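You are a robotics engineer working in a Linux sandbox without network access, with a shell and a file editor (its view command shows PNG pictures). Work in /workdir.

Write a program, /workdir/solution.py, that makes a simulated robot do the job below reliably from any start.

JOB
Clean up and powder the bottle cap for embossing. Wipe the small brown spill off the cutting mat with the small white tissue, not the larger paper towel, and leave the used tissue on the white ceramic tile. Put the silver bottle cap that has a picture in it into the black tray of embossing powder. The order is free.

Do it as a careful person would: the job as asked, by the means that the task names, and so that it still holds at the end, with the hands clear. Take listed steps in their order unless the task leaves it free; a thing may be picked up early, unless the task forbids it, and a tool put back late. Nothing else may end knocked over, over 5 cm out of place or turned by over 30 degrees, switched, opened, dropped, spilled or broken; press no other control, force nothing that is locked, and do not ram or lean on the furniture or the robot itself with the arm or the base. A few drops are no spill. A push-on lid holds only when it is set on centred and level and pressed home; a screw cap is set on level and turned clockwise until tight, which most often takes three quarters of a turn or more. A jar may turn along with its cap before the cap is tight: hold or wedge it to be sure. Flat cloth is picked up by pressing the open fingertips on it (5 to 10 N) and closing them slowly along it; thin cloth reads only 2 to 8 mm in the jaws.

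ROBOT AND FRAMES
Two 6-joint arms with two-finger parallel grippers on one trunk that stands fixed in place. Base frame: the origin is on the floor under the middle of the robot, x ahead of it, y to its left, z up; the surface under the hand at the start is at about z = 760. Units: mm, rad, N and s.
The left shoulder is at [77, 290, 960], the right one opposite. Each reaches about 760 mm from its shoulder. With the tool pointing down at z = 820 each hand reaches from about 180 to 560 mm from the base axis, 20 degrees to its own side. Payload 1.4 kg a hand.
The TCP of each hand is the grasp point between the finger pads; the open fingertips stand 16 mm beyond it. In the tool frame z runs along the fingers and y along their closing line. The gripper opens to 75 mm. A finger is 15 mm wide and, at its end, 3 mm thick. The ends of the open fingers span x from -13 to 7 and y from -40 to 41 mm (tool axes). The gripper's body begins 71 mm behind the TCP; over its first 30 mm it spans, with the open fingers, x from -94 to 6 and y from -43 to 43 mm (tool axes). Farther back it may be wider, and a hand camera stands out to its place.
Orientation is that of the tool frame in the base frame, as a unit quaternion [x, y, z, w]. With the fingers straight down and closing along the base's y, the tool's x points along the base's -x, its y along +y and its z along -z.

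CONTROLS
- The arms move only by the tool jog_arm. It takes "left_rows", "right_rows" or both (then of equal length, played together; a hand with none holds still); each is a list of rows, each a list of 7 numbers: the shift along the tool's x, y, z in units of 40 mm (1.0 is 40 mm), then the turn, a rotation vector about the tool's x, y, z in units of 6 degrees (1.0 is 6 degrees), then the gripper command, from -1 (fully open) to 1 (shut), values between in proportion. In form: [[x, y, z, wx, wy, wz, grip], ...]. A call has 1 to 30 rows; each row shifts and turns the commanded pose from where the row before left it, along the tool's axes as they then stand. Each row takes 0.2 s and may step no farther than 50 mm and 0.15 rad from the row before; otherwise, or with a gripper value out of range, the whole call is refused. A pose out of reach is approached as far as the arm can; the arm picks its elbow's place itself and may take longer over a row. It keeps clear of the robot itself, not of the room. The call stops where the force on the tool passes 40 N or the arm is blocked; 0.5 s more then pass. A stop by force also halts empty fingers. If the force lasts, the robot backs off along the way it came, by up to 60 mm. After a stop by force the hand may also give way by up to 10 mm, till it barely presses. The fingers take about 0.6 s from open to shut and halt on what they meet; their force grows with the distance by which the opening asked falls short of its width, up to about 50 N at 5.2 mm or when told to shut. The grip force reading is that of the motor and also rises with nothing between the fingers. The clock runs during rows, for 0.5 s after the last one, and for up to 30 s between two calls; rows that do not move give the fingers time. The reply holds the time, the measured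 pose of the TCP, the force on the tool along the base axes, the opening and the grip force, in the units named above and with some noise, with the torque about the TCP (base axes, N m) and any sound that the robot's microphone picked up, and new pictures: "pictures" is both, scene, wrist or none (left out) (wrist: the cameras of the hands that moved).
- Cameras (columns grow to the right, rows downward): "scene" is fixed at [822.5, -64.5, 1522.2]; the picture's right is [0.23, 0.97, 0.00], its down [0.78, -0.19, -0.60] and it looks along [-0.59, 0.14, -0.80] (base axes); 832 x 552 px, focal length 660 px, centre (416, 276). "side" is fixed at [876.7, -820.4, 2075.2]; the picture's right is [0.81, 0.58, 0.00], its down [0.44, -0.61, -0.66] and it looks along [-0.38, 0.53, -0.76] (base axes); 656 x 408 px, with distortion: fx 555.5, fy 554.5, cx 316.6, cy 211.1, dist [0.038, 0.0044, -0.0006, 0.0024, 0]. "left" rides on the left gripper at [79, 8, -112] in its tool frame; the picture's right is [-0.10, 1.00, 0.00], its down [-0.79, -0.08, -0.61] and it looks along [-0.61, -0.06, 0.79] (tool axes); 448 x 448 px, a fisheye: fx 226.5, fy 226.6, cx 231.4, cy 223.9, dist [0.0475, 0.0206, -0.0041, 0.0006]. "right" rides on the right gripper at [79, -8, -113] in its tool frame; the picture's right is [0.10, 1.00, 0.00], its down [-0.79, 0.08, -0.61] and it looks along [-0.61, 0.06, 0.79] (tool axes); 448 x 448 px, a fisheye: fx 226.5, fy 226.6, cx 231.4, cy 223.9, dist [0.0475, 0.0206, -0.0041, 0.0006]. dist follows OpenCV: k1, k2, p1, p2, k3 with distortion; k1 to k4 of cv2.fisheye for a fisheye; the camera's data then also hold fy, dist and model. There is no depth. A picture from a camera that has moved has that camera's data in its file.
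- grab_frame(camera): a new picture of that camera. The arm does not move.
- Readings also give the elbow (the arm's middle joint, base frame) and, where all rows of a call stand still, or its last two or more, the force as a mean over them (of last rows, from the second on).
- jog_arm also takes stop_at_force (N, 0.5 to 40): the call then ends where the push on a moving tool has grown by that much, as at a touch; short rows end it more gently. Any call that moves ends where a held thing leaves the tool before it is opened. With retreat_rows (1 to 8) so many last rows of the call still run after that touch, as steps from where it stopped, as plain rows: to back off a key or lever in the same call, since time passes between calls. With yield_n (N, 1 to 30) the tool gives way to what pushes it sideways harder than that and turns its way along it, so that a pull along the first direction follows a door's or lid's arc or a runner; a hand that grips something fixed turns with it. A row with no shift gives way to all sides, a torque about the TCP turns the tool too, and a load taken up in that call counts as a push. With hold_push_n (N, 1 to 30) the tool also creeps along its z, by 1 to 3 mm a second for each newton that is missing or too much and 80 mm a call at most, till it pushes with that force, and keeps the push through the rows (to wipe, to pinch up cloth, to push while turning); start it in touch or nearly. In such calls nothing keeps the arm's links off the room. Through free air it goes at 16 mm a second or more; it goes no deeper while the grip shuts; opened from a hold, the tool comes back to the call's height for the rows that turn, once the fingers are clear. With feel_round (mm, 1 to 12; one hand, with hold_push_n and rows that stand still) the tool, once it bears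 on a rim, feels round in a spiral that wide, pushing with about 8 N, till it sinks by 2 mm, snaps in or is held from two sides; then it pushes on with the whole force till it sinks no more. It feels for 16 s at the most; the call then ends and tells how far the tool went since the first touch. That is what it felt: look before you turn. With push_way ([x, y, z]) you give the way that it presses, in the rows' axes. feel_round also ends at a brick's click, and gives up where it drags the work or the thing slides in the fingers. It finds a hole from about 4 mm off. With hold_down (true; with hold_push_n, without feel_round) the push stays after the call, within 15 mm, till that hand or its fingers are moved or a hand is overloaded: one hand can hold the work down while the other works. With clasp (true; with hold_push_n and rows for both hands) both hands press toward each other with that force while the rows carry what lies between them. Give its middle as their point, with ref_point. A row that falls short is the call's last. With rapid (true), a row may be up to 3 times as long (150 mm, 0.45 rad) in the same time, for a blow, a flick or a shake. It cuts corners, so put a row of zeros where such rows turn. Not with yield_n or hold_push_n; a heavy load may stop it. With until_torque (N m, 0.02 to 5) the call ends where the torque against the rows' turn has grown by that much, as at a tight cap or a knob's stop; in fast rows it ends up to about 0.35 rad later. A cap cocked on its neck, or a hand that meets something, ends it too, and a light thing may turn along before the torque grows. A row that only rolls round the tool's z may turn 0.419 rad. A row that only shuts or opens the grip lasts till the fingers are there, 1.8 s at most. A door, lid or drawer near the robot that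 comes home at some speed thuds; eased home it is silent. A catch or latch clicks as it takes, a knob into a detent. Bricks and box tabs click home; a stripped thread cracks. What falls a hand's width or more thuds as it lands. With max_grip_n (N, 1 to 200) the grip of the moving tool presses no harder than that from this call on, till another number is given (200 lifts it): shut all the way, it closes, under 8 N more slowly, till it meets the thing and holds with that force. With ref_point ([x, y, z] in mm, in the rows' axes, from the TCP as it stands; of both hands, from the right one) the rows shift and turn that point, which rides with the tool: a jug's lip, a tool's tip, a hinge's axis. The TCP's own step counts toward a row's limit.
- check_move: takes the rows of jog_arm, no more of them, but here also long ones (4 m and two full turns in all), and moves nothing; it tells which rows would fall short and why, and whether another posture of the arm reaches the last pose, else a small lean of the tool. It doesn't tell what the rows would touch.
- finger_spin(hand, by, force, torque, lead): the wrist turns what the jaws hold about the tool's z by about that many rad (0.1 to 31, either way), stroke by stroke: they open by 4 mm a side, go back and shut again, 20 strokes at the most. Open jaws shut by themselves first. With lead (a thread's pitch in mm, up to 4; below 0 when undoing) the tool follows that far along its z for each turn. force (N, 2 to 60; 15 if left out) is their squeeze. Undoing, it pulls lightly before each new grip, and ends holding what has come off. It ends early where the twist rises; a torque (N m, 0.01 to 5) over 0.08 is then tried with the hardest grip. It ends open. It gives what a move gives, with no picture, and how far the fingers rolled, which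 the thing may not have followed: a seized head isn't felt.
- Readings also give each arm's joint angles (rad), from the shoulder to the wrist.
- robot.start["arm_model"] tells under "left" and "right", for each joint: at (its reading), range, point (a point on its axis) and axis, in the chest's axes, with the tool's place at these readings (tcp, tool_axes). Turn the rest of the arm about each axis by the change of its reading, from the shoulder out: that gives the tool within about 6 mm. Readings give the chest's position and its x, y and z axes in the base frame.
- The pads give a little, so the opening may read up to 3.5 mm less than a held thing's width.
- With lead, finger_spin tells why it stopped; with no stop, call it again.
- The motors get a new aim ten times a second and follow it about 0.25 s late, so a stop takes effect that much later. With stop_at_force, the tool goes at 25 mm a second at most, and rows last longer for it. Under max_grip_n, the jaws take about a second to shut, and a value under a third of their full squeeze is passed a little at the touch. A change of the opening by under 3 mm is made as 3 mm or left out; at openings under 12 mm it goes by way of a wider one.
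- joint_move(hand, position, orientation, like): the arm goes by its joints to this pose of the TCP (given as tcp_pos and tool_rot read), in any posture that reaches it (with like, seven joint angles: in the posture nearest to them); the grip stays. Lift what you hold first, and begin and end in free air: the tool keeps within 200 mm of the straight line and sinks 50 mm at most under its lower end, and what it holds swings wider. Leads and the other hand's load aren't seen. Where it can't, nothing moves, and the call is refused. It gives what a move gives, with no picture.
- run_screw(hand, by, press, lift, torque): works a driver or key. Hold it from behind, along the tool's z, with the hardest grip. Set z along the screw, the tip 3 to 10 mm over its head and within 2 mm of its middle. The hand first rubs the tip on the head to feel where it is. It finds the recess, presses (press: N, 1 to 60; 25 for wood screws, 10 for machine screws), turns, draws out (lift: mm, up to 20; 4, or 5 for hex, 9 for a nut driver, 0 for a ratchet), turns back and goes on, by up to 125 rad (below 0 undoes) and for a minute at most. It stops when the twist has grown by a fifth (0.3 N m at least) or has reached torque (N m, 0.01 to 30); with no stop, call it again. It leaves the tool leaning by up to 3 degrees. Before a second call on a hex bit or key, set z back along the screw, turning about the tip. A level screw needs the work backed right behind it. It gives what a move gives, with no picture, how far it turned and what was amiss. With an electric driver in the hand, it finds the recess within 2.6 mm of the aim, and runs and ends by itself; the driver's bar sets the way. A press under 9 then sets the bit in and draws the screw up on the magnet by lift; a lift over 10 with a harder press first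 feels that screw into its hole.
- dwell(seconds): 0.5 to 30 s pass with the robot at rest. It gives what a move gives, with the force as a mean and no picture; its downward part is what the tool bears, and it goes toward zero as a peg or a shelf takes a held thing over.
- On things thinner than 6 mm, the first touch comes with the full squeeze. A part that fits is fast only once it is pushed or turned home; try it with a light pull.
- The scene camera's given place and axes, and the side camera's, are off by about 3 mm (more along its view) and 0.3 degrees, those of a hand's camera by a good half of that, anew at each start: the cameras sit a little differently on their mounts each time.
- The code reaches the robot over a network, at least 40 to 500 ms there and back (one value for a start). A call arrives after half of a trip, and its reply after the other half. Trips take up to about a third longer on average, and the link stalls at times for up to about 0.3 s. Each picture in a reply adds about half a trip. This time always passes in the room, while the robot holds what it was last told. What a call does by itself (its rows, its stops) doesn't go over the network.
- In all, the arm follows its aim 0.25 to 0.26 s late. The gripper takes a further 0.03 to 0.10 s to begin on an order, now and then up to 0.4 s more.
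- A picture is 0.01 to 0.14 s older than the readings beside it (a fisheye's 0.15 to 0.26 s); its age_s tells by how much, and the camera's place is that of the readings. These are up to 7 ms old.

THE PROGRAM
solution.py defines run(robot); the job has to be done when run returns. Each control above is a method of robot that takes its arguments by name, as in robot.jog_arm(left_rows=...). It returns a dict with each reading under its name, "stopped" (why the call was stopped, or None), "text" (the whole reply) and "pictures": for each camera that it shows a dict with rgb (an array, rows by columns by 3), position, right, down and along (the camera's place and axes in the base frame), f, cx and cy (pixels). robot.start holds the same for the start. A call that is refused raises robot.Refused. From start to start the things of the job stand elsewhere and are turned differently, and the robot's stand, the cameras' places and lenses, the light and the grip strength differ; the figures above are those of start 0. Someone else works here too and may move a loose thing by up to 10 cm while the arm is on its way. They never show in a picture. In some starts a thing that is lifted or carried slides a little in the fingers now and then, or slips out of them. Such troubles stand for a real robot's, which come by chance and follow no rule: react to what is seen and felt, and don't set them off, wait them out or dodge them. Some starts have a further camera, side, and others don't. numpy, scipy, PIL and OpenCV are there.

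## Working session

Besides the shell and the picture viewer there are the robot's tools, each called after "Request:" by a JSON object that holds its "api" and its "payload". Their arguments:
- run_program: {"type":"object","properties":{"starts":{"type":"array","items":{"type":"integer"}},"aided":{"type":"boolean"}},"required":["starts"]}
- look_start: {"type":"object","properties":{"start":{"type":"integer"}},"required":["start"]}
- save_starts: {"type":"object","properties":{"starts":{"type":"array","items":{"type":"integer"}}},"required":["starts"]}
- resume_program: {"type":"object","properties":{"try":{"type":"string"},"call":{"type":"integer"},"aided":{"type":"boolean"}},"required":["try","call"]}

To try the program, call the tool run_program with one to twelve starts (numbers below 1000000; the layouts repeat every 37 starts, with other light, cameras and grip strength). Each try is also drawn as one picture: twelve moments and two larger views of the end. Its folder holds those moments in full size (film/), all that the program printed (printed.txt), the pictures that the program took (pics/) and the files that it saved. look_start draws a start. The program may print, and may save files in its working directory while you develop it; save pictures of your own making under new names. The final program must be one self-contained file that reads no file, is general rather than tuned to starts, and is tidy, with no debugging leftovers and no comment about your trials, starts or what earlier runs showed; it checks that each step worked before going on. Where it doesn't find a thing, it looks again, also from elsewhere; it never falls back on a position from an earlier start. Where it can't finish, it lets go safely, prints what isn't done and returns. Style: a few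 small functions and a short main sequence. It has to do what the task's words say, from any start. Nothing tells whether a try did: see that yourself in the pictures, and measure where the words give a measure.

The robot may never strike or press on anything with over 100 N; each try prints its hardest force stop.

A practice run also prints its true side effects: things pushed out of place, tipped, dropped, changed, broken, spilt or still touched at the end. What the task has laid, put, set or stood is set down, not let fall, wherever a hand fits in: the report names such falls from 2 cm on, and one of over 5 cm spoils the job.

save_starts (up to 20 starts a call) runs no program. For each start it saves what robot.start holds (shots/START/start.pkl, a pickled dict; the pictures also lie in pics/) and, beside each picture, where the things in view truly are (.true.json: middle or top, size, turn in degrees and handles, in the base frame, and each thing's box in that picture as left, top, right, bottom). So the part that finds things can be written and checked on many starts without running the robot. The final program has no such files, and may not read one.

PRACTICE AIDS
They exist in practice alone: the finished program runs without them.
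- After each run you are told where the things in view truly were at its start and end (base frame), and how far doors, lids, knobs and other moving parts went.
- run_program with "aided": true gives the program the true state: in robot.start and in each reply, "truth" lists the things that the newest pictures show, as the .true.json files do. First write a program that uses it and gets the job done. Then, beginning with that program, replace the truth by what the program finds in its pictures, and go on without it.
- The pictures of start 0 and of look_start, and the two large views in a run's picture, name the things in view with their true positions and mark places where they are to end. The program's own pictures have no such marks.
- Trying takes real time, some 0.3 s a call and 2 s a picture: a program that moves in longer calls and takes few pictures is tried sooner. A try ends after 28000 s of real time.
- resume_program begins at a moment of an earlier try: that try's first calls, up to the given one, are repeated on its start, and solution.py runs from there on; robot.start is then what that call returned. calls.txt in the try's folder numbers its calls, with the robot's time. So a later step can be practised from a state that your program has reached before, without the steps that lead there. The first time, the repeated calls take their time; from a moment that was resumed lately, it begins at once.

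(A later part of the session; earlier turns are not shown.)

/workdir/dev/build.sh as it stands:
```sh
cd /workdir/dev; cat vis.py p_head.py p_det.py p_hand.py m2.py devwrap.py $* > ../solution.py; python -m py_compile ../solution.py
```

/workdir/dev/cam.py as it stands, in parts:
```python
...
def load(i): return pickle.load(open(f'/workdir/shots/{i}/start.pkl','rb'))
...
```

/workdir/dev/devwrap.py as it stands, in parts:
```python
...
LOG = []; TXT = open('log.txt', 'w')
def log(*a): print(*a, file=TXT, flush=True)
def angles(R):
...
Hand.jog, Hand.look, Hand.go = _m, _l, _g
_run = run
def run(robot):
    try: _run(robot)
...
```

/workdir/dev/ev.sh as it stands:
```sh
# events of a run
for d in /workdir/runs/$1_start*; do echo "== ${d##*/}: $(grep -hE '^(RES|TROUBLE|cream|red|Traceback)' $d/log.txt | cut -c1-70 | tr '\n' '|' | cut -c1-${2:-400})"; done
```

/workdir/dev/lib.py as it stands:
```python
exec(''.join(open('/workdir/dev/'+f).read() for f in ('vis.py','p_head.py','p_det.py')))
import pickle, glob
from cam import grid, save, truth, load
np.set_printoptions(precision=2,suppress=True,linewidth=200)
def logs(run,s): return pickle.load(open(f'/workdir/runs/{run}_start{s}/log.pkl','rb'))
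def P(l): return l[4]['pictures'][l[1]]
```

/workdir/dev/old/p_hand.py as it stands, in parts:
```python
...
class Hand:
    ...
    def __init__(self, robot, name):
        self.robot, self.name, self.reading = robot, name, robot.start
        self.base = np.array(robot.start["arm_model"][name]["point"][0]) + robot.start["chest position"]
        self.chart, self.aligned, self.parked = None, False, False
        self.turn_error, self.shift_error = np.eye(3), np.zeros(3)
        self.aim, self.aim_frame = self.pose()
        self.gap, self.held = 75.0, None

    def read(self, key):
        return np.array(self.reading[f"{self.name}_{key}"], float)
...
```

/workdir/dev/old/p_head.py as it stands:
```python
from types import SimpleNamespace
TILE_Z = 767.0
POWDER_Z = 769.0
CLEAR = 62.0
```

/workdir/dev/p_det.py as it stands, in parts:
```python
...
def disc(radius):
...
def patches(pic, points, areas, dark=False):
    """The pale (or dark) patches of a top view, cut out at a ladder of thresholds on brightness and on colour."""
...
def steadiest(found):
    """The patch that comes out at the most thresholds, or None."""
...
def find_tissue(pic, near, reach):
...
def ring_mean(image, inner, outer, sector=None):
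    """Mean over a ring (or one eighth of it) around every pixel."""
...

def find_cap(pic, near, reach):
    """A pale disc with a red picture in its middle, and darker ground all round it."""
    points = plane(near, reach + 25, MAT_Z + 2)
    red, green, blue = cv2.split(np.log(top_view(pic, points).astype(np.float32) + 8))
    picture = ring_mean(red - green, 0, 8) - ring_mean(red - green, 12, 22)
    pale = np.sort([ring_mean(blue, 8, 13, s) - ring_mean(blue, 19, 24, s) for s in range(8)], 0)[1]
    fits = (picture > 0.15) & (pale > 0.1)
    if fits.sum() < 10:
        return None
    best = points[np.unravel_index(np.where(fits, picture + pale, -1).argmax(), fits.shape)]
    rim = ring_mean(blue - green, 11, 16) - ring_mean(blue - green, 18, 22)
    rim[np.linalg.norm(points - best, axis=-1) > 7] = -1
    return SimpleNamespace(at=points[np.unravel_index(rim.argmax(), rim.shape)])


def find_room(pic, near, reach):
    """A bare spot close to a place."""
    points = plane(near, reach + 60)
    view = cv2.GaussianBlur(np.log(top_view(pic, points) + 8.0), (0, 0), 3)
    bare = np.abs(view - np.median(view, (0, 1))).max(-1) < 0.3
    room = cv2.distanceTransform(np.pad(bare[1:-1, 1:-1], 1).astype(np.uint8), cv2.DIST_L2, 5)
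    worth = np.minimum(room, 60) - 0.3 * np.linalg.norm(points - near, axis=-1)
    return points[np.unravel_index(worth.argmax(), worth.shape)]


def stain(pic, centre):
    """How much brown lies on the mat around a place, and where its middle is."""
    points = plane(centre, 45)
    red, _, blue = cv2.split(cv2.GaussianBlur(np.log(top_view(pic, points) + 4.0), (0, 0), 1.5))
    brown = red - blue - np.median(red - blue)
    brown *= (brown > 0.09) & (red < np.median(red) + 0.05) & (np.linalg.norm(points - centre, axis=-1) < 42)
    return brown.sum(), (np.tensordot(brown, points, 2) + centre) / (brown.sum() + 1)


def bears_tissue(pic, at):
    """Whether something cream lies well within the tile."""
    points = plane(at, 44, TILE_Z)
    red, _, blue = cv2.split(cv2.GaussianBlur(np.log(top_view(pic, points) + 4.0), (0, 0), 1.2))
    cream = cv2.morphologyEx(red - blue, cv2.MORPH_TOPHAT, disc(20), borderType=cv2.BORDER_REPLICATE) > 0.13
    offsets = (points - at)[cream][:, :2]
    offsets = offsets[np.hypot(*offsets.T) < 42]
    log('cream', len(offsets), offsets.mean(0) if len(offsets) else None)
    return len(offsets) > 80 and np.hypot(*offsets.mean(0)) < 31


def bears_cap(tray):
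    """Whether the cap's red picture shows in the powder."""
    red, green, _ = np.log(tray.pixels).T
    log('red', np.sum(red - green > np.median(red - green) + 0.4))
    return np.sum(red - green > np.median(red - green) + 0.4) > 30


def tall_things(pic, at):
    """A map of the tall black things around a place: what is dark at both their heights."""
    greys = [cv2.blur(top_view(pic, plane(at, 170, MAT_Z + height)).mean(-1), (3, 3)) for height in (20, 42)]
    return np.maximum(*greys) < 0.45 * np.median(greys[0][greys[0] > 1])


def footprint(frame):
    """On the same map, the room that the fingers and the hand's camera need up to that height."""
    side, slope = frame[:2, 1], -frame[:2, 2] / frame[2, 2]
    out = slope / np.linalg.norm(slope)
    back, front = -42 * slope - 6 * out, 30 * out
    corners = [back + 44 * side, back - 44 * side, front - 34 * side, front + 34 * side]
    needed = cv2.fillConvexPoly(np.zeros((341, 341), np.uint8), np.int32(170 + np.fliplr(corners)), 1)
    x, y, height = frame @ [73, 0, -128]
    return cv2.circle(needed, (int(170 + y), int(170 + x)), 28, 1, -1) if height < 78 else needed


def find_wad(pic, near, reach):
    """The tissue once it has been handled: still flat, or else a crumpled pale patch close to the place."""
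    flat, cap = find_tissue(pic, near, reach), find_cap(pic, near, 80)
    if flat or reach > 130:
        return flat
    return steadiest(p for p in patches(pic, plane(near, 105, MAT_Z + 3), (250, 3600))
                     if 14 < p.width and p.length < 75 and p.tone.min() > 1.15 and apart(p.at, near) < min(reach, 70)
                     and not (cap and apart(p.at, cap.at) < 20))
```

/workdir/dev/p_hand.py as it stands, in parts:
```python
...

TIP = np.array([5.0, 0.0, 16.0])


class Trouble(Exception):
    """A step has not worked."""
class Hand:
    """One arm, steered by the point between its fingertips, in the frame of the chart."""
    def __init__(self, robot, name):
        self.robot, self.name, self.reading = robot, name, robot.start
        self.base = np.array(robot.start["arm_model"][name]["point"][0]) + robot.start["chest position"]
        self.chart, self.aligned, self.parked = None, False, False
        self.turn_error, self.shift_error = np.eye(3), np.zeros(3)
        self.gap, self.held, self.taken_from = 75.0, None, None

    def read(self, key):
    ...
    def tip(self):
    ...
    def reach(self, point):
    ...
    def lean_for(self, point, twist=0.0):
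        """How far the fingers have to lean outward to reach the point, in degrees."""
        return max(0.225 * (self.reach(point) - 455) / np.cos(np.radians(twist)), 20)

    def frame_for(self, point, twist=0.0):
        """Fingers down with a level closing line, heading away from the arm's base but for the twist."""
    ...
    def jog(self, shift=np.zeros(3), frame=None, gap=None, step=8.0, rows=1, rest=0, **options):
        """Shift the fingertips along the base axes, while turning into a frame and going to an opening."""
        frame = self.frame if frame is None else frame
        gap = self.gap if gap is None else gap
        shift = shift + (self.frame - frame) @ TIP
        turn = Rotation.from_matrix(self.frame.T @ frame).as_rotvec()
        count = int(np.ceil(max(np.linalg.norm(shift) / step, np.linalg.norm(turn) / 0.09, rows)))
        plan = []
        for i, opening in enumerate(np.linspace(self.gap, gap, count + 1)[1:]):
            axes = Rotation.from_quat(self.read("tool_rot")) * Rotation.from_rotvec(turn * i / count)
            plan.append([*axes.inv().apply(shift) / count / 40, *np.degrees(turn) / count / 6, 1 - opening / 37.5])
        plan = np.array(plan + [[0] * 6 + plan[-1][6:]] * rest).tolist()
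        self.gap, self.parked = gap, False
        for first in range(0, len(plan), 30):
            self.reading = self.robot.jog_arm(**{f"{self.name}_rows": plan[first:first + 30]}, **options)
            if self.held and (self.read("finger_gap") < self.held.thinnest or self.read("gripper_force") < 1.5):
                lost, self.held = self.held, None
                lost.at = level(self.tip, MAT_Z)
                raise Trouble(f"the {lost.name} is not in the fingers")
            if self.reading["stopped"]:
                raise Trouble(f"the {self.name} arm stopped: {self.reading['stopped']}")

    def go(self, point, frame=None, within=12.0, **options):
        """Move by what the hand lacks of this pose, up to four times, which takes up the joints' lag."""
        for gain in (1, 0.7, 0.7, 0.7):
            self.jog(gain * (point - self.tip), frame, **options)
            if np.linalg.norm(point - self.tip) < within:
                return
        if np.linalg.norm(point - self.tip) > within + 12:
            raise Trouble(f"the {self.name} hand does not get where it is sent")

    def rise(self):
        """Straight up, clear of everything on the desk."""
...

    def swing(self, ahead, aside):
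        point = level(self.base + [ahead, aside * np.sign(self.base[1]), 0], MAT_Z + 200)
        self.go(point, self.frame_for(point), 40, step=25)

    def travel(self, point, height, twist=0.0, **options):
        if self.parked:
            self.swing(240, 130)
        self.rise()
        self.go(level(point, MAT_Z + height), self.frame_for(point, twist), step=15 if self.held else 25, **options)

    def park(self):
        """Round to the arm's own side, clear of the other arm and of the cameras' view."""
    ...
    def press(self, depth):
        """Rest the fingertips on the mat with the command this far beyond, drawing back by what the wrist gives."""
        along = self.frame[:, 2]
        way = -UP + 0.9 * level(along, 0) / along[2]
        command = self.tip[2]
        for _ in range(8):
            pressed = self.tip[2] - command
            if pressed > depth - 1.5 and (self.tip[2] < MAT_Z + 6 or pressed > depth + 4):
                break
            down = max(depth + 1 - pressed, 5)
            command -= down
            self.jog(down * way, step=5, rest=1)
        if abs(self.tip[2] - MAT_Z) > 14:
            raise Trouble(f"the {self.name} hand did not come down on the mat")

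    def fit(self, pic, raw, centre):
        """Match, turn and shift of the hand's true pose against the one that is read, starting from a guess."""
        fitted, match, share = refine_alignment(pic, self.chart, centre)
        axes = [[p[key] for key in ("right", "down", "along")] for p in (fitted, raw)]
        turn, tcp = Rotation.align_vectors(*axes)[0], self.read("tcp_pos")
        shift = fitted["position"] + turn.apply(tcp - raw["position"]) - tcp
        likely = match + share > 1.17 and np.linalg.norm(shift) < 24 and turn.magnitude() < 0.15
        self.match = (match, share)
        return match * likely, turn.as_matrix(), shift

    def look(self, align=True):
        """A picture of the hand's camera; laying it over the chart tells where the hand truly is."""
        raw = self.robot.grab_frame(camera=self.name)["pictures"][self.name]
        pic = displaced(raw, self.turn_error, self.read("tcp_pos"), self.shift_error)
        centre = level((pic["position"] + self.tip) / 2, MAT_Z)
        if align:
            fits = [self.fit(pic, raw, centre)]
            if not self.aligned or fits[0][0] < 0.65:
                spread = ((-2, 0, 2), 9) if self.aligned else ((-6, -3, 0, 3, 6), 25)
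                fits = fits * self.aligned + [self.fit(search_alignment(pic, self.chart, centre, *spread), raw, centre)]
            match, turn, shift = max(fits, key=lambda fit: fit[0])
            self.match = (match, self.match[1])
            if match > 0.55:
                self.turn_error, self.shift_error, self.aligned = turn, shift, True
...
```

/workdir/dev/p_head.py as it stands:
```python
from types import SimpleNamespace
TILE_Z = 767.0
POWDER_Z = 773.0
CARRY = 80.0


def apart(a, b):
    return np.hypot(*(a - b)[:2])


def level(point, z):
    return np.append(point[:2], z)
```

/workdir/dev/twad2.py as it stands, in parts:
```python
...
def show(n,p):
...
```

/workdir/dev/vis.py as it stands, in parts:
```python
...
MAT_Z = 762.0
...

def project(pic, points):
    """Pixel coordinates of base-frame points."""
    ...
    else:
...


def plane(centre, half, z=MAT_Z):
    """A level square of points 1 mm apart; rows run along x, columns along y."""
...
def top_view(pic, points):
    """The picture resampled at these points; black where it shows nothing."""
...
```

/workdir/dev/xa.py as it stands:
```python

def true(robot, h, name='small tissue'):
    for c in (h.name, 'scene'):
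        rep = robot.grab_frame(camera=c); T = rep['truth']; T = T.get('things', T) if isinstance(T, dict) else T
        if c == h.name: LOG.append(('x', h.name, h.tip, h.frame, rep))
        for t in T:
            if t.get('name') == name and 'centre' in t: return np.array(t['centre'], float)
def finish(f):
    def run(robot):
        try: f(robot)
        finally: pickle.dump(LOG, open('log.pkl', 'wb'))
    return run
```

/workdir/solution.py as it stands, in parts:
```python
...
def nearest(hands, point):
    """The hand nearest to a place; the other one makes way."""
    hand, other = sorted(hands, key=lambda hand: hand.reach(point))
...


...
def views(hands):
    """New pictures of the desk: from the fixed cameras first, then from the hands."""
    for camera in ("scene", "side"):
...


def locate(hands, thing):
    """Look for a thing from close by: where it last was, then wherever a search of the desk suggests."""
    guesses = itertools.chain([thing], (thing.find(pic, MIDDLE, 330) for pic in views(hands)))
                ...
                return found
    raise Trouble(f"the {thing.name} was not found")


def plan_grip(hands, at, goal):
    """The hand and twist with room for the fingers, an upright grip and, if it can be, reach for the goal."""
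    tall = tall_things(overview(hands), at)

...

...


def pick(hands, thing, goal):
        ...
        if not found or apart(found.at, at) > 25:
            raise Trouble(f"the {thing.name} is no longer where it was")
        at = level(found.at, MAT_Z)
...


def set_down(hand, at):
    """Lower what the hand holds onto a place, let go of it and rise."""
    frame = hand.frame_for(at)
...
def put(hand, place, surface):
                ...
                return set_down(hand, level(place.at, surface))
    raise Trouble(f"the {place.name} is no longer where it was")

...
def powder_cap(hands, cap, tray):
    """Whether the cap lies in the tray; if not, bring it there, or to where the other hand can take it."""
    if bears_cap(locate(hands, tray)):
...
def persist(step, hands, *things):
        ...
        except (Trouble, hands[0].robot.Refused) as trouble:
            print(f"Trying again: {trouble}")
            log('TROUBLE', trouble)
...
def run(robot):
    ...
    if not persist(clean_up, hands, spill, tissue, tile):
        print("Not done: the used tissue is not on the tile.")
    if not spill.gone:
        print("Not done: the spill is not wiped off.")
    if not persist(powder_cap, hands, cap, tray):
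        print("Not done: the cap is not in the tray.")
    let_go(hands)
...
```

View /workdir/dev/h.png

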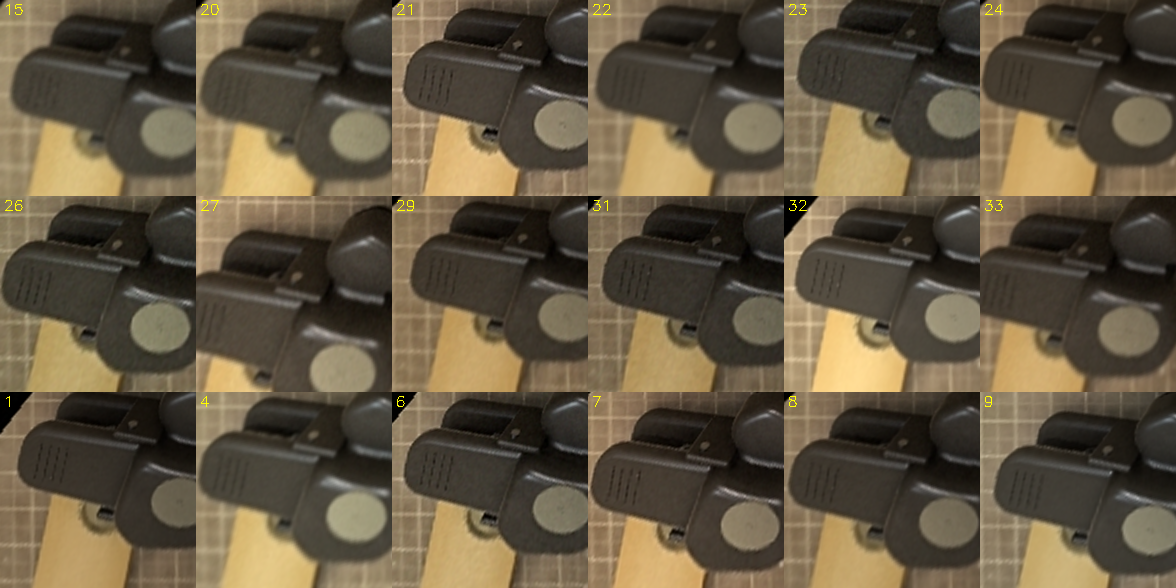

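```bash
cd /workdir/dev; cat > tflip.py <<'EOF'
from lib import *
import sys
def score(pic, near, reach):
    points = plane(near, reach + 25, MAT_Z + 3)
    red, green, blue = cv2.split(np.log(top_view(pic, points).astype(np.float32) + 8))
    silver = np.sort([ring_mean(blue-red, 4, 12, s) - ring_mean(blue-red, 19, 24, s) for s in range(8)], 0)[0]
    pale = np.sort([ring_mean(blue, 4, 12, s) - ring_mean(blue, 19, 24, s) for s in range(8)], 0)[0]
    ground = np.min([ring_mean(red, 19, 24, s) for s in range(8)], 0) - np.median(red[red>2.2])
    pict = ring_mean(red - green, 0, 8) - ring_mean(red - green, 12, 22)
    sc=np.where((ground>-0.5)&(cv2.dilate(pict,disc(12))<0.12),np.minimum(silver,pale),-1); i=np.unravel_index(sc.argmax(),sc.shape)
    return sc[i],silver[i],pale[i],ground[i],points[i]
L=logs('042',26)
for k in (0,12,13,14,15,16): print(k,L[k][0],score(P(L[k]),np.array([511,-210.]),40))
out=[]
for d in sorted(glob.glob('../runs/028_*')+glob.glob('../runs/026_*')):
    run,s=d[8:].split('_start'); L=logs(run,s)
    for k,l in enumerate(L[:26]):
        if l[0] in('pick/locate','wipe/measure','powder_ca/locate'):
            r=score(P(l),l[2],130); out.append((r[0],run,s,k+1,*r[1:]))
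for o in sorted(out,key=lambda o:-o[0])[:8]: print('%.2f %s %s %d silver %.2f pale %.2f ground %.2f'%o[:7],o[7])
print(len(out))
EOF
python tflip.py; grep -n "" ../runs/042_start26/calls.txt | sed -n 140,156p | tr '\n' '|'
```

```text
0 chart (np.float32(0.013490289), np.float32(0.013490289), np.float32(0.036022186), np.float32(-0.010591507), array([ 549., -239.,  765.]))
12 grip (np.float32(0.008250952), np.float32(0.008250952), np.float32(0.018167496), np.float32(0.1755104), array([ 446., -179.,  765.]))
13 grip (np.float32(0.105950356), np.float32(0.105950356), np.float32(0.18833542), np.float32(-0.031992435), array([ 514., -211.,  765.]))
14 locate (np.float32(0.1053465), np.float32(0.1053465), np.float32(0.15140867), np.float32(-0.069301605), array([ 512., -209.,  765.]))
15 locate/views (np.float32(0.07423401), np.float32(0.07423401), np.float32(0.43840933), np.float32(-0.2077198), array([ 507., -213.,  765.]))
16 locate/views (np.float32(0.118227035), np.float32(0.118227035), np.float32(0.12884378), np.float32(-0.2665863), array([ 511., -225.,  765.]))
0.24 028 26 11 silver 0.24 pale 0.67 ground 0.03 [681.92  47.34 765.  ]
0.22 026 16 11 silver 0.22 pale 0.54 ground 0.03 [677.14  49.5  765.  ]
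0.21 026 10 9 silver 0.21 pale 0.50 ground 0.08 [634.42  43.96 765.  ]
0.21 026 1 17 silver 0.22 pale 0.21 ground -0.35 [546.28 462.66 765.  ]
0.20 026 16 17 silver 0.20 pale 0.24 ground 0.01 [671.6  144.38 765.  ]
0.19 028 26 17 silver 0.19 pale 0.32 ground -0.50 [593.85 363.34 765.  ]
0.18 028 27 9 silver 0.18 pale 0.35 ground -0.49 [681.35  91.08 765.  ]
0.18 026 4 9 silver 0.18 pale 0.40 ground 0.09 [681.42  43.41 765.  ]
145
140:140 240.8 s jog_arm|141:141 242.6 s jog_arm|142:142 243.9 s jog_arm|143:143 248.1 s jog_arm|144:144 249.8 s jog_arm|145:145 251.1 s jog_arm|146:146 252.5 s jog_arm|147:147 253.8 s jog_arm|148:148 256.1 s jog_arm|149:149 257.3 s jog_arm|150:150 258.6 s jog_arm|151:151 259.6 s jog_arm|152:152 259.9 s grab_frame|153:153 261.8 s jog_arm|154:154 263.2 s jog_arm|155:155 263.4 s grab_frame|156:156 266.9 s jog_arm|
```

```bash
cd /workdir/dev; cat > tflip.py <<'EOF'
from lib import *
import sys
def score(pic, near, reach):
    points = plane(near, reach + 25, MAT_Z + 3)
    red, green, blue = cv2.split(np.log(top_view(pic, points).astype(np.float32) + 8))
    ground = np.array([ring_mean(blue, 19, 24, s) for s in range(8)])
    pale = np.min([ring_mean(blue, 6, 13, s) for s in range(8)] - ground, 0)
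    even = np.ptp(ground,axis=0); lev=ground.mean(0) - np.median(blue[blue>2.2])
    pict = ring_mean(red - green, 0, 8) - ring_mean(red - green, 12, 22)
    sc=np.where((lev>-0.5)&(even<0.45)&(cv2.dilate(pict,disc(12))<0.12),pale,-1); i=np.unravel_index(sc.argmax(),sc.shape)
    return sc[i],even[i],lev[i],points[i]
L=logs('042',26)
for k in (0,12,13,14,15,16): print(k,L[k][0],score(P(L[k]),np.array([511,-210.]),40))
out=[]
for d in sorted(glob.glob('../runs/028_*')+glob.glob('../runs/026_*')):
    run,s=d[8:].split('_start'); L=logs(run,s)
    for k,l in enumerate(L):
        if l[0] in('pick/locate','powder_ca/locate','powder_ca/pick'):
            r=score(P(l),l[2],130); out.append((r[0],run,s,k+1,l[0],*r[1:]))
for o in sorted(out,key=lambda o:-o[0])[:12]: print('%.2f %s %s %d %s even %.2f ground %.2f'%o[:7],o[7])
print(len(out))
EOF
python tflip.py
```

```text
0 chart (np.float32(0.046205997), np.float32(0.1450386), np.float32(-0.014275551), array([ 576., -183.,  765.]))
12 grip (np.float32(0.08219862), np.float32(0.2371726), np.float32(-0.008934975), array([ 525., -207.,  765.]))
13 grip (np.float32(0.220922), np.float32(0.19278193), np.float32(0.057899475), array([ 513., -216.,  765.]))
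14 locate (np.float32(0.20789242), np.float32(0.18319702), np.float32(0.059247017), array([ 508., -215.,  765.]))
15 locate/views (np.float32(0.3448205), np.float32(0.18364191), np.float32(-0.053286552), array([ 509., -213.,  765.]))
16 locate/views (np.float32(0.15399027), np.float32(0.2707944), np.float32(-0.040981293), array([ 511., -228.,  765.]))
0.85 026 4 20 powder_ca/pick even 0.41 ground -0.21 [ 768.71 -160.21  765.  ]
0.79 026 17 19 powder_ca/pick even 0.40 ground -0.47 [ 699.86 -108.86  765.  ]
0.73 028 29 27 powder_ca/pick even 0.37 ground -0.17 [ 721.08 -106.07  765.  ]
0.73 028 26 19 powder_ca/pick even 0.43 ground -0.22 [ 762.89 -163.44  765.  ]
0.71 028 32 52 powder_ca/pick even 0.41 ground -0.06 [611.93 156.95 765.  ]
0.69 028 32 53 powder_ca/pick even 0.05 ground 0.24 [611.64 161.24 765.  ]
0.68 028 32 51 powder_ca/pick even 0.45 ground -0.25 [614.34 159.82 765.  ]
0.65 028 27 23 powder_ca/pick even 0.26 ground -0.12 [ 775.31 -115.65  765.  ]
0.62 026 11 22 powder_ca/pick even 0.27 ground -0.23 [674.39 160.74 765.  ]
0.56 028 27 29 powder_ca/pick even 0.35 ground -0.15 [668.11 104.57 765.  ]
0.55 026 13 27 powder_ca/locate even 0.10 ground 0.07 [622.81  74.29 765.  ]
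0.52 028 22 21 pick/locate even 0.38 ground -0.31 [ 643.13 -257.27  765.  ]
279
```

```bash
cd /workdir/dev; cat > tflip.py <<'EOF'
from lib import *
import sys,json
def score(pic, near, reach):
    points = plane(near, reach + 25, MAT_Z + 2)
    red, green, blue = cv2.split(np.log(top_view(pic, points).astype(np.float32) + 8))
    ground = np.array([ring_mean(blue, 20, 25, s) for s in range(8)])
    pale = ring_mean(blue, 0, 12) - ground.max(0)
    even = np.ptp(ground,axis=0); lev=ground.mean(0) - np.median(blue[blue>2.2])
    pict = ring_mean(red - green, 0, 8) - ring_mean(red - green, 12, 22)
    sc=np.where((lev>-0.4)&(even<0.4)&(cv2.dilate(pict,disc(12))<0.12),pale,-1); i=np.unravel_index(sc.argmax(),sc.shape)
    res=[]
    rough=np.abs(blue-cv2.GaussianBlur(blue,(0,0),2))
    for rim in (ring_mean(blue - green, 11, 16) - ring_mean(blue - green, 18, 22), ring_mean(rough,12,16)):
        rim[np.linalg.norm(points - points[i], axis=-1) > 7] = -1
        res.append(points[np.unravel_index(rim.argmax(), rim.shape)][:2])
    return sc[i],even[i],lev[i],points[i][:2],*res
L=logs('042',26)
for k in (0,12,13,14,15,16): print(k,L[k][0],'%.2f %.2f %.2f'%score(P(L[k]),np.array([511,-210.]),40)[:3],*score(P(L[k]),np.array([511,-210.]),40)[3:])
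import os
fs=sorted(glob.glob('../runs/042_start26/pics/*scene.png')+glob.glob('../runs/042_start26/pics/*side.png'))
for f in fs[-2:]:
    j=json.load(open(f[:-4]+'.json')); p={k:(np.array(v) if isinstance(v,list) else v) for k,v in j.items()}; p['rgb']=cv2.imread(f)[...,::-1].copy()
    print(f[-16:],score(p,np.array([511,-210.]),40))
out=[]
for d in sorted(glob.glob('../runs/028_*')+glob.glob('../runs/026_*')):
    run,s=d[8:].split('_start'); L=logs(run,s)
    for k,l in enumerate(L):
        if l[0] in('pick/locate','chart'):
            r=score(P(l),l[2] if k else np.array([500,0.]),130 if k else 200); out.append((r[0],run,s,k+1,l[0],*r[1:]))
for o in sorted(out,key=lambda o:-o[0])[:14]: print('%.2f %s %s %d %s even %.2f ground %.2f'%o[:7],o[7])
print(len(out))
EOF
python tflip.py
```

```text
0 chart 0.07 0.04 -0.01 [ 576. -191.] [ 570. -193.] [ 570. -192.]
12 grip 0.05 0.37 -0.03 [ 523. -208.] [ 516. -208.] [ 516. -208.]
13 grip 0.39 0.12 0.08 [ 509. -215.] [ 513. -211.] [ 512. -212.]
14 locate 0.41 0.16 0.06 [ 509. -214.] [ 513. -211.] [ 512. -211.]
15 locate/views 0.55 0.15 -0.04 [ 509. -213.] [ 515. -213.] [ 511. -213.]
16 locate/views 0.28 0.16 0.00 [ 510. -224.] [ 513. -227.] [ 514. -228.]
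cs/188_scene.png (np.float32(0.44267654), np.float32(0.1275754), np.float32(0.015872002), array([ 509., -214.]), array([ 512., -209.]), array([ 510., -211.]))
ics/189_side.png (np.float32(0.45953512), np.float32(0.11499596), np.float32(-0.010741234), array([ 509., -209.]), array([ 508., -213.]), array([ 509., -211.]))
0.85 026 13 1 chart even 0.16 ground -0.12 [512. -44.]
0.82 026 12 1 chart even 0.20 ground -0.13 [475.  49.]
0.77 028 32 1 chart even 0.37 ground -0.20 [725. -55.]
0.74 028 20 1 chart even 0.05 ground -0.15 [589.  36.]
0.65 028 22 1 chart even 0.38 ground -0.14 [ 725. -154.]
0.61 028 22 21 pick/locate even 0.31 ground -0.38 [ 647.13 -256.27]
0.60 026 10 1 chart even 0.13 ground -0.02 [ 447. -123.]
0.60 028 31 1 chart even 0.27 ground -0.39 [ 693. -142.]
0.58 028 23 1 chart even 0.19 ground -0.31 [ 680. -146.]
0.55 026 6 27 pick/locate even 0.23 ground -0.04 [618.73 165.48]
0.54 026 6 1 chart even 0.28 ground -0.40 [ 578. -172.]
0.48 026 8 1 chart even 0.20 ground -0.17 [ 725. -103.]
0.48 026 10 4 pick/locate even 0.28 ground -0.32 [ 648.96 -284.74]
0.47 026 13 4 pick/locate even 0.27 ground -0.36 [ 651.57 -278.86]
105
```

```bash
cd /workdir/dev; mkdir -p old/v028; cp vis.py p_head.py p_det.py p_hand.py m2.py devwrap.py old/v028/
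python - <<'EOF'
import re
def sub(f,a,b,n=1):
    s=open(f).read(); assert a in s,(f,a); open(f,'w').write(s.replace(a,b) if n==0 else s.replace(a,b,n))
open('p_head.py','w').write('')
s=open('vis.py').read()
head='''"""Wipe up the spill with the small tissue, leave the tissue on the tile and put the picture cap in the powder.

A picture of the fixed camera serves as a chart of the cutting mat. Laying the pictures of the hands' cameras over
it tells where the hands truly are. Lengths are in mm.
"""
import itertools
from types import SimpleNamespace

import cv2
import numpy as np
from scipy.spatial.transform import Rotation

MAT_Z, TILE_Z, POWDER_Z = 762.0, 767.0, 773.0
CARRY = 80.0                                # height over the mat at which a hand clears everything
UP = np.array([0.0, 0.0, 1.0])
TIP = np.array([5.0, 0.0, 16.0])            # the fingertips' lowest corner, in the tool frame
MIDDLE = np.array([490.0, 0.0, MAT_Z])      # the middle of what both hands reach
LOOKOUTS = [(500, -90), (490, 130), (380, -150), (400, 260), (560, 0)]
TRIES = 10


def apart(a, b):
    return np.hypot(*(a - b)[:2])


def level(point, z):
    return np.append(point[:2], z)


# ---------------------------------------------------------------- cameras

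'''
open('vis.py','w').write(head+s[s.index('def project'):])

s=open('p_det.py').read()
a=s.index('def find_cap'); b=s.index('def find_room')
s=s[:a]+'''def find_cap(pic, near, reach, face_down=False):
    """A pale disc with darker ground all round it and, unless it lies face down, a red picture in its middle."""
    points = plane(near, reach + 25, MAT_Z + 2)
    red, green, blue = cv2.split(np.log(top_view(pic, points).astype(np.float32) + 8))
    ground = np.array([ring_mean(blue, 19, 24, s) for s in range(8)])
    if face_down:
        score = ring_mean(blue, 0, 12) - ground.max(0)
        fits = (score > 0.25) & (np.ptp(ground, axis=0) < 0.25) & (ground.min(0) > np.median(blue) - 0.35)
    else:
        picture = ring_mean(red - green, 0, 8) - ring_mean(red - green, 12, 22)
        pale = np.sort([ring_mean(blue, 8, 13, s) for s in range(8)] - ground, 0)[1]
        score, fits = picture + pale, (picture > 0.15) & (pale > 0.1)
    if fits.sum() < 10:
        return None
    best = points[np.unravel_index(np.where(fits, score, -1).argmax(), fits.shape)]
    rim = ring_mean(blue - green, 11, 16) - ring_mean(blue - green, 18, 22)
    rim[np.linalg.norm(points - best, axis=-1) > 7] = -1
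    return SimpleNamespace(at=points[np.unravel_index(rim.argmax(), rim.shape)])


def find_handled_cap(pic, near, reach):
    """The cap once it has been handled: close to where it left the fingers, it may have turned over."""
    found = find_cap(pic, near, reach)
    return found if found or reach > CLOSE else find_cap(pic, near, min(reach, 90), face_down=True)


def find_handled_tissue(pic, near, reach):
    """The tissue once it has been handled: still flat, or else a crumpled pale patch close to the place."""
    flat, cap = find_tissue(pic, near, reach), find_cap(pic, near, 80)
    if flat or reach > CLOSE:
        return flat
    return steadiest(p for p in patches(pic, plane(near, 105, MAT_Z + 3), (250, 3600))
                     if 14 < p.width and p.length < 75 and p.tone.min() > 1.15 and apart(p.at, near) < min(reach, 70)
                     and not (cap and apart(p.at, cap.at) < 20))


'''+s[b:s.index('\n\ndef find_wad')]
a=s.index('def stain'); b=s.index('def tall_things')
s=s[:a]+'''def stain(pic, centre):
    """The amount and the depth of brown on the mat around a place, and where its middle is."""
    points = plane(centre, 45)
    red, _, blue = cv2.split(cv2.GaussianBlur(np.log(top_view(pic, points) + 4.0), (0, 0), 1.5))
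    brown = red - blue - np.median(red - blue)
    brown *= (brown > 0.09) & (red < np.median(red) + 0.05) & (np.linalg.norm(points - centre, axis=-1) < 42)
    middle = (np.tensordot(brown, points, 2) + centre) / (brown.sum() + 1)
    return np.array([brown.sum(), np.percentile(brown, 99.5)]), middle


def tissue_offset(pic, at):
    """How far from the middle of the tile something cream shows on it."""
    points = plane(at, 44, TILE_Z)
    red, _, blue = cv2.split(cv2.GaussianBlur(np.log(top_view(pic, points) + 4.0), (0, 0), 1.2))
    cream = cv2.morphologyEx(red - blue, cv2.MORPH_TOPHAT, disc(20), borderType=cv2.BORDER_REPLICATE) > 0.13
    cream &= np.linalg.norm((points - at)[..., :2], axis=-1) < 42
    return apart(points[cream].mean(0), at) if cream.sum() > 80 else np.inf


def bears_cap(tray):
    """Whether the cap's red picture shows in the powder."""
    red, green, _ = np.log(tray.pixels).T
    return np.sum(red - green > np.median(red - green) + 0.4) > 30


'''+s[b:]
a=s.index('def footprint')
s=s[:a]+'''def footprint(frame):
    """On the same map, the room that the fingers, the hand's camera and its line of sight need up to that height."""
    side, slope = frame[:2, 1], -frame[:2, 2] / frame[2, 2]
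    out = slope / np.linalg.norm(slope)
    back, front = -42 * slope - 6 * out, 30 * out
    corners = [back + 44 * side, back - 44 * side, front - 34 * side, front + 34 * side]
    needed = cv2.fillConvexPoly(np.zeros((341, 341), np.uint8), np.int32(170 + np.fliplr(corners)), 1)
    x, y, height = frame @ [73, 0, -128]
    cv2.line(needed, (170, 170), np.int32(170 + np.array([y, x]) * 42 / (height + 34)).tolist(), 1, 44)
    return cv2.circle(needed, (int(170 + y), int(170 + x)), 28, 1, -1) if height < 78 else needed
'''
open('p_det.py','w').write(s)
sub('vis.py','TRIES = 10\n','CLOSE, ANYWHERE = 130, 330                  # how far around a place a search goes\nTRIES = 10\n')

sub('p_hand.py','''TIP = np.array([5.0, 0.0, 16.0])


''','')
sub('p_hand.py','''        self.gap, self.held, self.taken_from = 75.0, None, None
''','''        self.gap, self.held = 75.0, None
        self.gripped_at, self.grip_offset = self.base, np.zeros(3)
''')
sub('p_hand.py','''        return max(0.225 * (self.reach(point) - 455) / np.cos(np.radians(twist)), 20)
''','''        needed = 0.225 * (self.reach(point) - 455) + 0.05 * max(point[2] - MAT_Z - 60, 0)
        return max(needed / np.cos(np.radians(twist)), 20)
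''')
sub('p_hand.py','np.linalg.norm(turn) / 0.09, rows)))','np.linalg.norm(turn) / 0.09, rows, 1)))')
sub('p_hand.py','''        for gain in (1, 0.7, 0.7, 0.7):
''','''        frame = self.frame if frame is None else frame
        for gain in (1, 0.7, 0.7, 0.7):
''')
sub('p_hand.py','''        self.go(level(point, MAT_Z + height), self.frame_for(point, twist), step=15 if self.held else 25, **options)
''','''        point = level(point, MAT_Z + height)
        self.go(point, self.frame_for(point, twist), step=15 if self.held else 25, **options)
''')
sub('p_hand.py',"        self.match = (match, share)\n","")
sub('p_hand.py',"            self.match = (match, self.match[1])\n","")
sub('p_hand.py','''    def swing(self, ahead, aside):
''','''    def swing(self, ahead, aside):
        """To a high point, so far ahead of the arm's base and so far out to its side."""
''')
sub('p_hand.py','''    def travel(self, point, height, twist=0.0, **options):
''','''    def travel(self, point, height, twist=0.0, **options):
        """Up, and across to this height over a place."""
''')
sub('p_hand.py','on the mat with the command this far beyond, drawing back by what the wrist gives.','on what lies below, the command this far beyond, drawing back as the wrist gives.')
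sub('p_hand.py','did not come down on the mat','did not come down on the desk')
sub('p_hand.py','if abs(self.tip[2] - MAT_Z) > 14:','if abs(self.tip[2] - MAT_Z) > 16:')
EOF
cat > m2.py <<'EOF'


# ---------------------------------------------------------------- looking, picking and placing

def nearest(hands, point):
    """The hand nearest to a place; the other one makes way."""
    hand, other = sorted(hands, key=lambda hand: hand.reach(point))
    other.park()
    return hand


def overview(hands, camera="scene"):
    """A picture of a fixed camera, with the arms out of its way."""
    for hand in hands:
        hand.park()
    return hands[0].robot.grab_frame(camera=camera)["pictures"][camera]


def views(hands):
    """New pictures of the desk: from the fixed cameras first, then from the hands."""
    for camera in ("scene", "side"):
        if camera in hands[0].robot.start["pictures"]:
            yield overview(hands, camera)
    for x, y in LOOKOUTS:
        point = np.array([x, y, MAT_Z])
        hand = nearest(hands, point)
        hand.travel(point, 130)
        yield hand.look()


def locate(hands, thing, align=True):
    """Look for a thing from close by: where it last was, then wherever a search of the desk suggests."""
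    for guess in itertools.chain([thing], (thing.find(pic, MIDDLE, ANYWHERE) for pic in views(hands))):
        if guess and guess.at is not None and min(hand.reach(guess.at) for hand in hands) < 690:
            hand = nearest(hands, guess.at)
            hand.travel(guess.at + 30 * (hand.base - guess.at) / hand.reach(guess.at), 120)
            pic = hand.look(align)
            found = thing.find(pic, guess.at, CLOSE)
            if found:
                thing.at, found.pic = found.at, pic
                return found
    raise Trouble(f"the {thing.name} was not found")


def plan_grip(hands, at, goal):
    """The hand and twist with room for the fingers, an upright grip and, if it can be, reach for the goal."""
    tall = tall_things(overview(hands), at)

    def cost(option):
        hand, twist = option
        lean, cramped = hand.lean_for(at, twist), np.sum(tall * footprint(hand.frame_for(at, twist)))
        leaning = max(lean, min(hand.lean_for(goal), 40)) + 0.3 * lean + 10 * max(lean - 45, 0)
        return cramped / 15 + leaning + 0.05 * abs(twist)

    return min(itertools.product(hands, range(-60, 61, 15)), key=cost)


def approach(hand, thing, twist):
    """Come down over a thing, watching it, and rest the fingertips on the mat on either side of its middle."""
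    hand.travel(thing.at, CARRY, twist, gap=thing.opening)
    for height in (60, 34):
        hand.go(level(thing.at, MAT_Z + height), hand.frame_for(thing.at, twist), 8)
        found = thing.find(hand.look(), thing.at, 40)
        if not found or apart(found.at, thing.at) > 25:
            raise Trouble(f"the {thing.name} is no longer where it was")
        thing.at = level(found.at, MAT_Z)
    slid = apart(thing.at, hand.gripped_at)
    if 2 < slid < 45:  # a grip that misses pushes the thing to the side where the fingers should have been
        hand.grip_offset += 2 * (thing.at - hand.gripped_at) / slid
    for height, within in ((18, 8), (6, 3)):
        hand.go(thing.at + hand.grip_offset + height * UP, hand.frame_for(thing.at, twist), within)
    hand.press(thing.depth)


def pick(hands, thing, goal):
    """Find a thing, close the fingers of the best hand on it slowly, and lift it."""
    hand, twist = plan_grip(hands, locate(hands, thing).at, goal)
    approach(hand, thing, twist)
    hand.gripped_at, thing.find = thing.at, thing.find_handled
    for force in thing.squeezes:
        hand.jog(gap=thing.shut, rows=int((hand.gap - thing.shut) / 3.1), rest=3, max_grip_n=force)
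        hand.held = thing
    hand.jog((thing.depth + 10) * UP)
    hand.rise()
    return hand


def set_down(hand, at):
    """Lower what the hand holds onto a place, let go of it and rise."""
    frame, thing = hand.frame_for(at), hand.held
    for height, within in ((40, 10), (20, 8), (8, 5), (0, 3)):
        hand.go(at + (thing.hangs + height) * UP, frame, within)
    hand.held, thing.at = None, at
    hand.jog(gap=thing.release, rows=8, rest=2)
    hand.go(at + 45 * UP, frame, 8)


def put(hand, place):
    """Carry the held thing up to its place, make sure where that is now, and set it down there."""
    for aside, height in ((place.aside, CARRY), (place.aside, CARRY), (0, 130), (0, CARRY)):
        side = hand.frame_for(place.at)[:, 1]
        hand.travel(place.at + np.copysign(aside, (hand.tip - place.at) @ side) * side, height)
        found = place.find(hand.look(align=False), place.at, CLOSE)
        if found:
            moved, place.at = apart(found.at, place.at), found.at
            if moved < 25:
                return set_down(hand, level(place.at, place.surface))
    raise Trouble(f"the {place.name} is no longer where it was")


# ---------------------------------------------------------------- the job

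def measure(hand, spill):
    """Look at the spill from just beyond it, where the held tissue hides none of it."""
    hand.travel(spill.at + 30 * (spill.at - hand.base) / hand.reach(spill.at), 85)
    return stain(hand.look(), spill.at)


def wipe(hand, spill):
    """Dab, wipe to and fro with the fingertips clear of the mat, and dab again, till only a thin film shows."""
    brown, at = measure(hand, spill)
    spill.brown = np.maximum(spill.brown, brown)
    for lower in (0, 2, 4):
        frame, low = hand.frame_for(at), at + (3 - lower) * UP
        hand.go(at + 30 * UP, frame)
        hand.look()
        hand.go(low + 8 * UP, frame, 4)
        hand.go(low, frame, 3)
        hand.robot.dwell(seconds=12)
        for aside in (0, 25, -25, 25, -25, 0):
            hand.go(low + aside * frame[:, 1] + 6 * UP, frame, 4, step=4)
        hand.go(low, frame, 3)
        hand.robot.dwell(seconds=15)
        brown, at = measure(hand, spill)
        spill.gone = np.all(brown < [0.45, 0.36] * spill.brown)
        if spill.gone:
            return


def shed(hand, tile):
    """A wet tissue may cling to a finger: pin it on the tile with the other one and open the jaws, till it stays."""
    at = level(tile.at, TILE_Z)
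    frame = hand.frame_for(at)
    for sign in (1, -1) * 4:
        if tissue_offset(hand.look(align=False), at) < 22:
            return
        side = sign * frame[:, 1]
        rolled = Rotation.from_rotvec(0.35 * np.cross(UP, side)).as_matrix() @ frame
        hand.go(at + 14 * side + 22 * UP, rolled, 6, gap=12)
        hand.go(at + 8 * UP, rolled, 4)
        hand.press(8)
        hand.jog(-18 * sign * rolled[:, 1] - 8 * UP, gap=48, rows=9, rest=2)
        hand.jog(22 * UP)
        hand.go(at + 45 * UP, frame, 8)


def clean_up(hands, spill, tissue, tile):
    """Whether the used tissue lies on the tile; if not, wipe the spill with it and bring it there."""
    if tissue_offset(locate(hands, tile, align=False).pic, tile.at) < 35 and np.any(spill.brown):
        return True
    if spill.at is None:
        locate(hands, spill)
    hand = pick(hands, tissue, tile.at)
    if not spill.gone:
        wipe(hand, spill)
    put(hand, tile)
    shed(hand, tile)


def powder_cap(hands, cap, tray):
    """Whether the cap lies in the tray; if not, bring it there, or to where the other hand can take it."""
    if bears_cap(locate(hands, tray, align=False)):
        return True
    room = find_room(overview(hands), MIDDLE, 80)
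    hand = pick(hands, cap, tray.at)
    if hand.lean_for(tray.at) < 40:
        put(hand, tray)
    else:
        hand.travel(room, CARRY)
        hand.look()
        set_down(hand, room)


def withdraw(hands):
    for hand in hands:
        hand.park()
    return True


def persist(step, hands, *things):
    """Repeat a step till it finds its work done; what a failed try leaves in a hand is put back first."""
    for _ in range(TRIES):
        try:
            for hand in hands:
                if hand.held:
                    hand.travel(hand.gripped_at, CARRY)
                    set_down(hand, hand.gripped_at)
            if step(hands, *things):
                return True
        except (Trouble, hands[0].robot.Refused) as trouble:
            print(f"Trying again: {trouble}")
    return False


def make_chart(hands):
    chart = overview(hands)
    for hand in hands:
        hand.chart = chart
    return True


def things():
    """What the job is about: how each thing is found, and how it is gripped or what is set down on it."""
    spill = SimpleNamespace(name="spill", find=find_spill, at=None, brown=0, gone=False)
    tile = SimpleNamespace(name="tile", find=find_tile, at=None, surface=TILE_Z, aside=0)
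    tray = SimpleNamespace(name="tray", find=find_tray, at=None, surface=POWDER_Z, aside=125)
    tissue = SimpleNamespace(name="tissue", find=find_tissue, find_handled=find_handled_tissue, at=None,
                             opening=24, depth=18, shut=1.0, squeezes=[200], thinnest=0.5, hangs=11, release=40)
    cap = SimpleNamespace(name="cap", find=find_cap, find_handled=find_handled_cap, at=None,
                          opening=45, depth=14, shut=0.0, squeezes=[4, 15], thinnest=24, hangs=2, release=48)
    return spill, tissue, tile, cap, tray


def run(robot):
    hands = [Hand(robot, name) for name in ("left", "right")]
    spill, tissue, tile, cap, tray = things()
    if not persist(make_chart, hands):
        return print("Not done: anything, for the arms do not move out of the camera's view.")
    if not persist(clean_up, hands, spill, tissue, tile):
        print("Not done: the used tissue is not on the tile.")
    if not spill.gone:
        print("Not done: the spill is not wiped off.")
    if not persist(powder_cap, hands, cap, tray):
        print("Not done: the cap is not in the tray.")
    if not persist(withdraw, hands):
        print("Not done: the hands are not clear.")
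EOF
python - <<'EOF'
s=open('/workdir/dev/devwrap.py').read()
s=s.replace('''_run = run
''','''_fit = Hand.fit
def _f(s, *a):
    r = _fit(s, *a); s.match = (r[0], 0); return r
Hand.fit = _f
_print = print
def print(*a, **k):
    if not k: log('TROUBLE', *a)
    _print(*a, **k)
def _spy(name, show):
    f = globals()[name]
    def _s(*a, **k):
        r = f(*a, **k); show(r, *a); return r
    globals()[name] = _s
_spy('locate', lambda r, h, t: log('found', t.name, r.at))
_spy('plan_grip', lambda r, h, at, g: log('PLAN', r[0].name, r[1], at))
_spy('approach', lambda r, h, t, w: (log('target', t.name, t.at, 'lead %.1f' % ((t.at - h.tip) @ np.cross(h.frame[:, 1], UP)), 'lean %.0f' % angles(h.frame)[1], 'offset', h.grip_offset), h.look(False)))
_spy('stain', lambda r, *a: log('RES', len(LOG), '%d %.2f' % tuple(r[0])))
_spy('tissue_offset', lambda r, *a: log('cream %.0f' % r))
_spy('bears_cap', lambda r, *a: log('red', r))
_spy('find_tray', lambda r, p, n, reach: log('tray', r and r.at - n))
_spy('overview', lambda r, h, c='scene': LOG.append(('chart', c, None, None, {'pictures': {c: r}})))
_run = run
''')
open('/workdir/dev/devwrap.py','w').write(s)
EOF
sed -i 's/(RES|TROUBLE|cream|red|Traceback)/(RES|TROUBLE|cream|red|Traceback|target)/; s/cut -c1-70/sed -E "s@ \\[[^]]*\\] lead@ lead@; s@ offset.*@@; s@TROUBLE Trying again:@!!@" | cut -c1-70/' ev.sh; cat ev.sh
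cat > x12.py <<'EOF'
@finish
def run(robot):
    hands = [Hand(robot, name) for name in ("left", "right")]
    spill, tissue, tile, cap, tray = things()
    robot.start['pictures'] = {'scene': 0}
    make_chart(hands); cap.at = np.array([495., -190, MAT_Z]); cap.find = cap.find_handled
    print(persist(powder_cap, hands, cap, tray) if 0 else None)
    for i in range(5):
        try:
            powder_cap(hands, cap, tray)
            if apart(cap.at, tray.at) < 30: break
        except Trouble as e: print(e)
    for i in range(2): locate(hands, tray, align=False)
    withdraw(hands); overview(hands)
EOF
sh build.sh xa.py x12.py
```

```text
# events of a run
for d in /workdir/runs/$1_start*; do echo "== ${d##*/}: $(grep -hE '^(RES|TROUBLE|cream|red|Traceback|target)' $d/log.txt | sed -E "s@ \[[^]]*\] lead@ lead@; s@ offset.*@@; s@TROUBLE Trying again:@!!@" | cut -c1-70 | tr '\n' '|' | cut -c1-${2:-400})"; done
```

Request:
{"api": "resume_program", "payload": {"try": "042_start26", "call": 155}}

```text
start 26: the program ran to its end; ended at 554 s after 129 calls; force stops 0; side effects: none; picture: runs/043_start26/film.png
truly, at the start (base frame, mm): small tissue middle [615.0, -139.0, 763.0], its own corners [[579.0, -129.0, 762.0], [596.0, -171.0, 762.0], [651.0, -149.0, 762.0], [635.0, -107.0, 762.0]], 100% lying open; ceramic tile top [350.0, -200.0, 767.0], turned -93.0 degrees; picture bottle cap middle [604.0, -70.0, 764.0], turned 116.0 degrees; powder tray middle [552.0, 197.0, 783.0], turned 96.0 degrees; ceramic tile middle [350.0, -200.0, 763.0], turned -90.0 degrees; circle punch middle [633.0, -293.0, 787.0], turned 78.0 degrees; punch lever middle [638.0, -322.0, 797.0], turned to -0.0 degrees (shut 0.0, open 14.0)
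truly, at the end (base frame, mm): small tissue middle [616.0, -139.0, 763.0], its own corners [[580.0, -129.0, 762.0], [596.0, -171.0, 762.0], [652.0, -149.0, 762.0], [635.0, -107.0, 762.0]], 100% lying open; ceramic tile top [350.0, -200.0, 767.0], turned -93.0 degrees; picture bottle cap middle [488.0, -15.0, 764.0], turned -28.0 degrees; powder tray middle [552.0, 197.0, 783.0], turned 96.0 degrees
truly, parts that move: punch lever turns from 0 (shut) to 14 (open) degrees: -0 at the start, -0 to -0 on the way, -0 at the end; tweezers leaf turns from 0 (shut) to 5 (open) degrees: -0 at the start, -0 to -0 on the way, -0 at the end; lighter safety switch slides from 0 (shut) to 5 (open) mm: 0 at the start, 0 to 0 on the way, 0 at the end; lighter trigger slides from 0 (shut) to 8 (open) mm: -0 at the start, -0 to -0 on the way, -0 at the end
None
the cap is no longer where it was
the cap is no longer where it was
the cap is no longer where it was
the cap is no longer where it was
```

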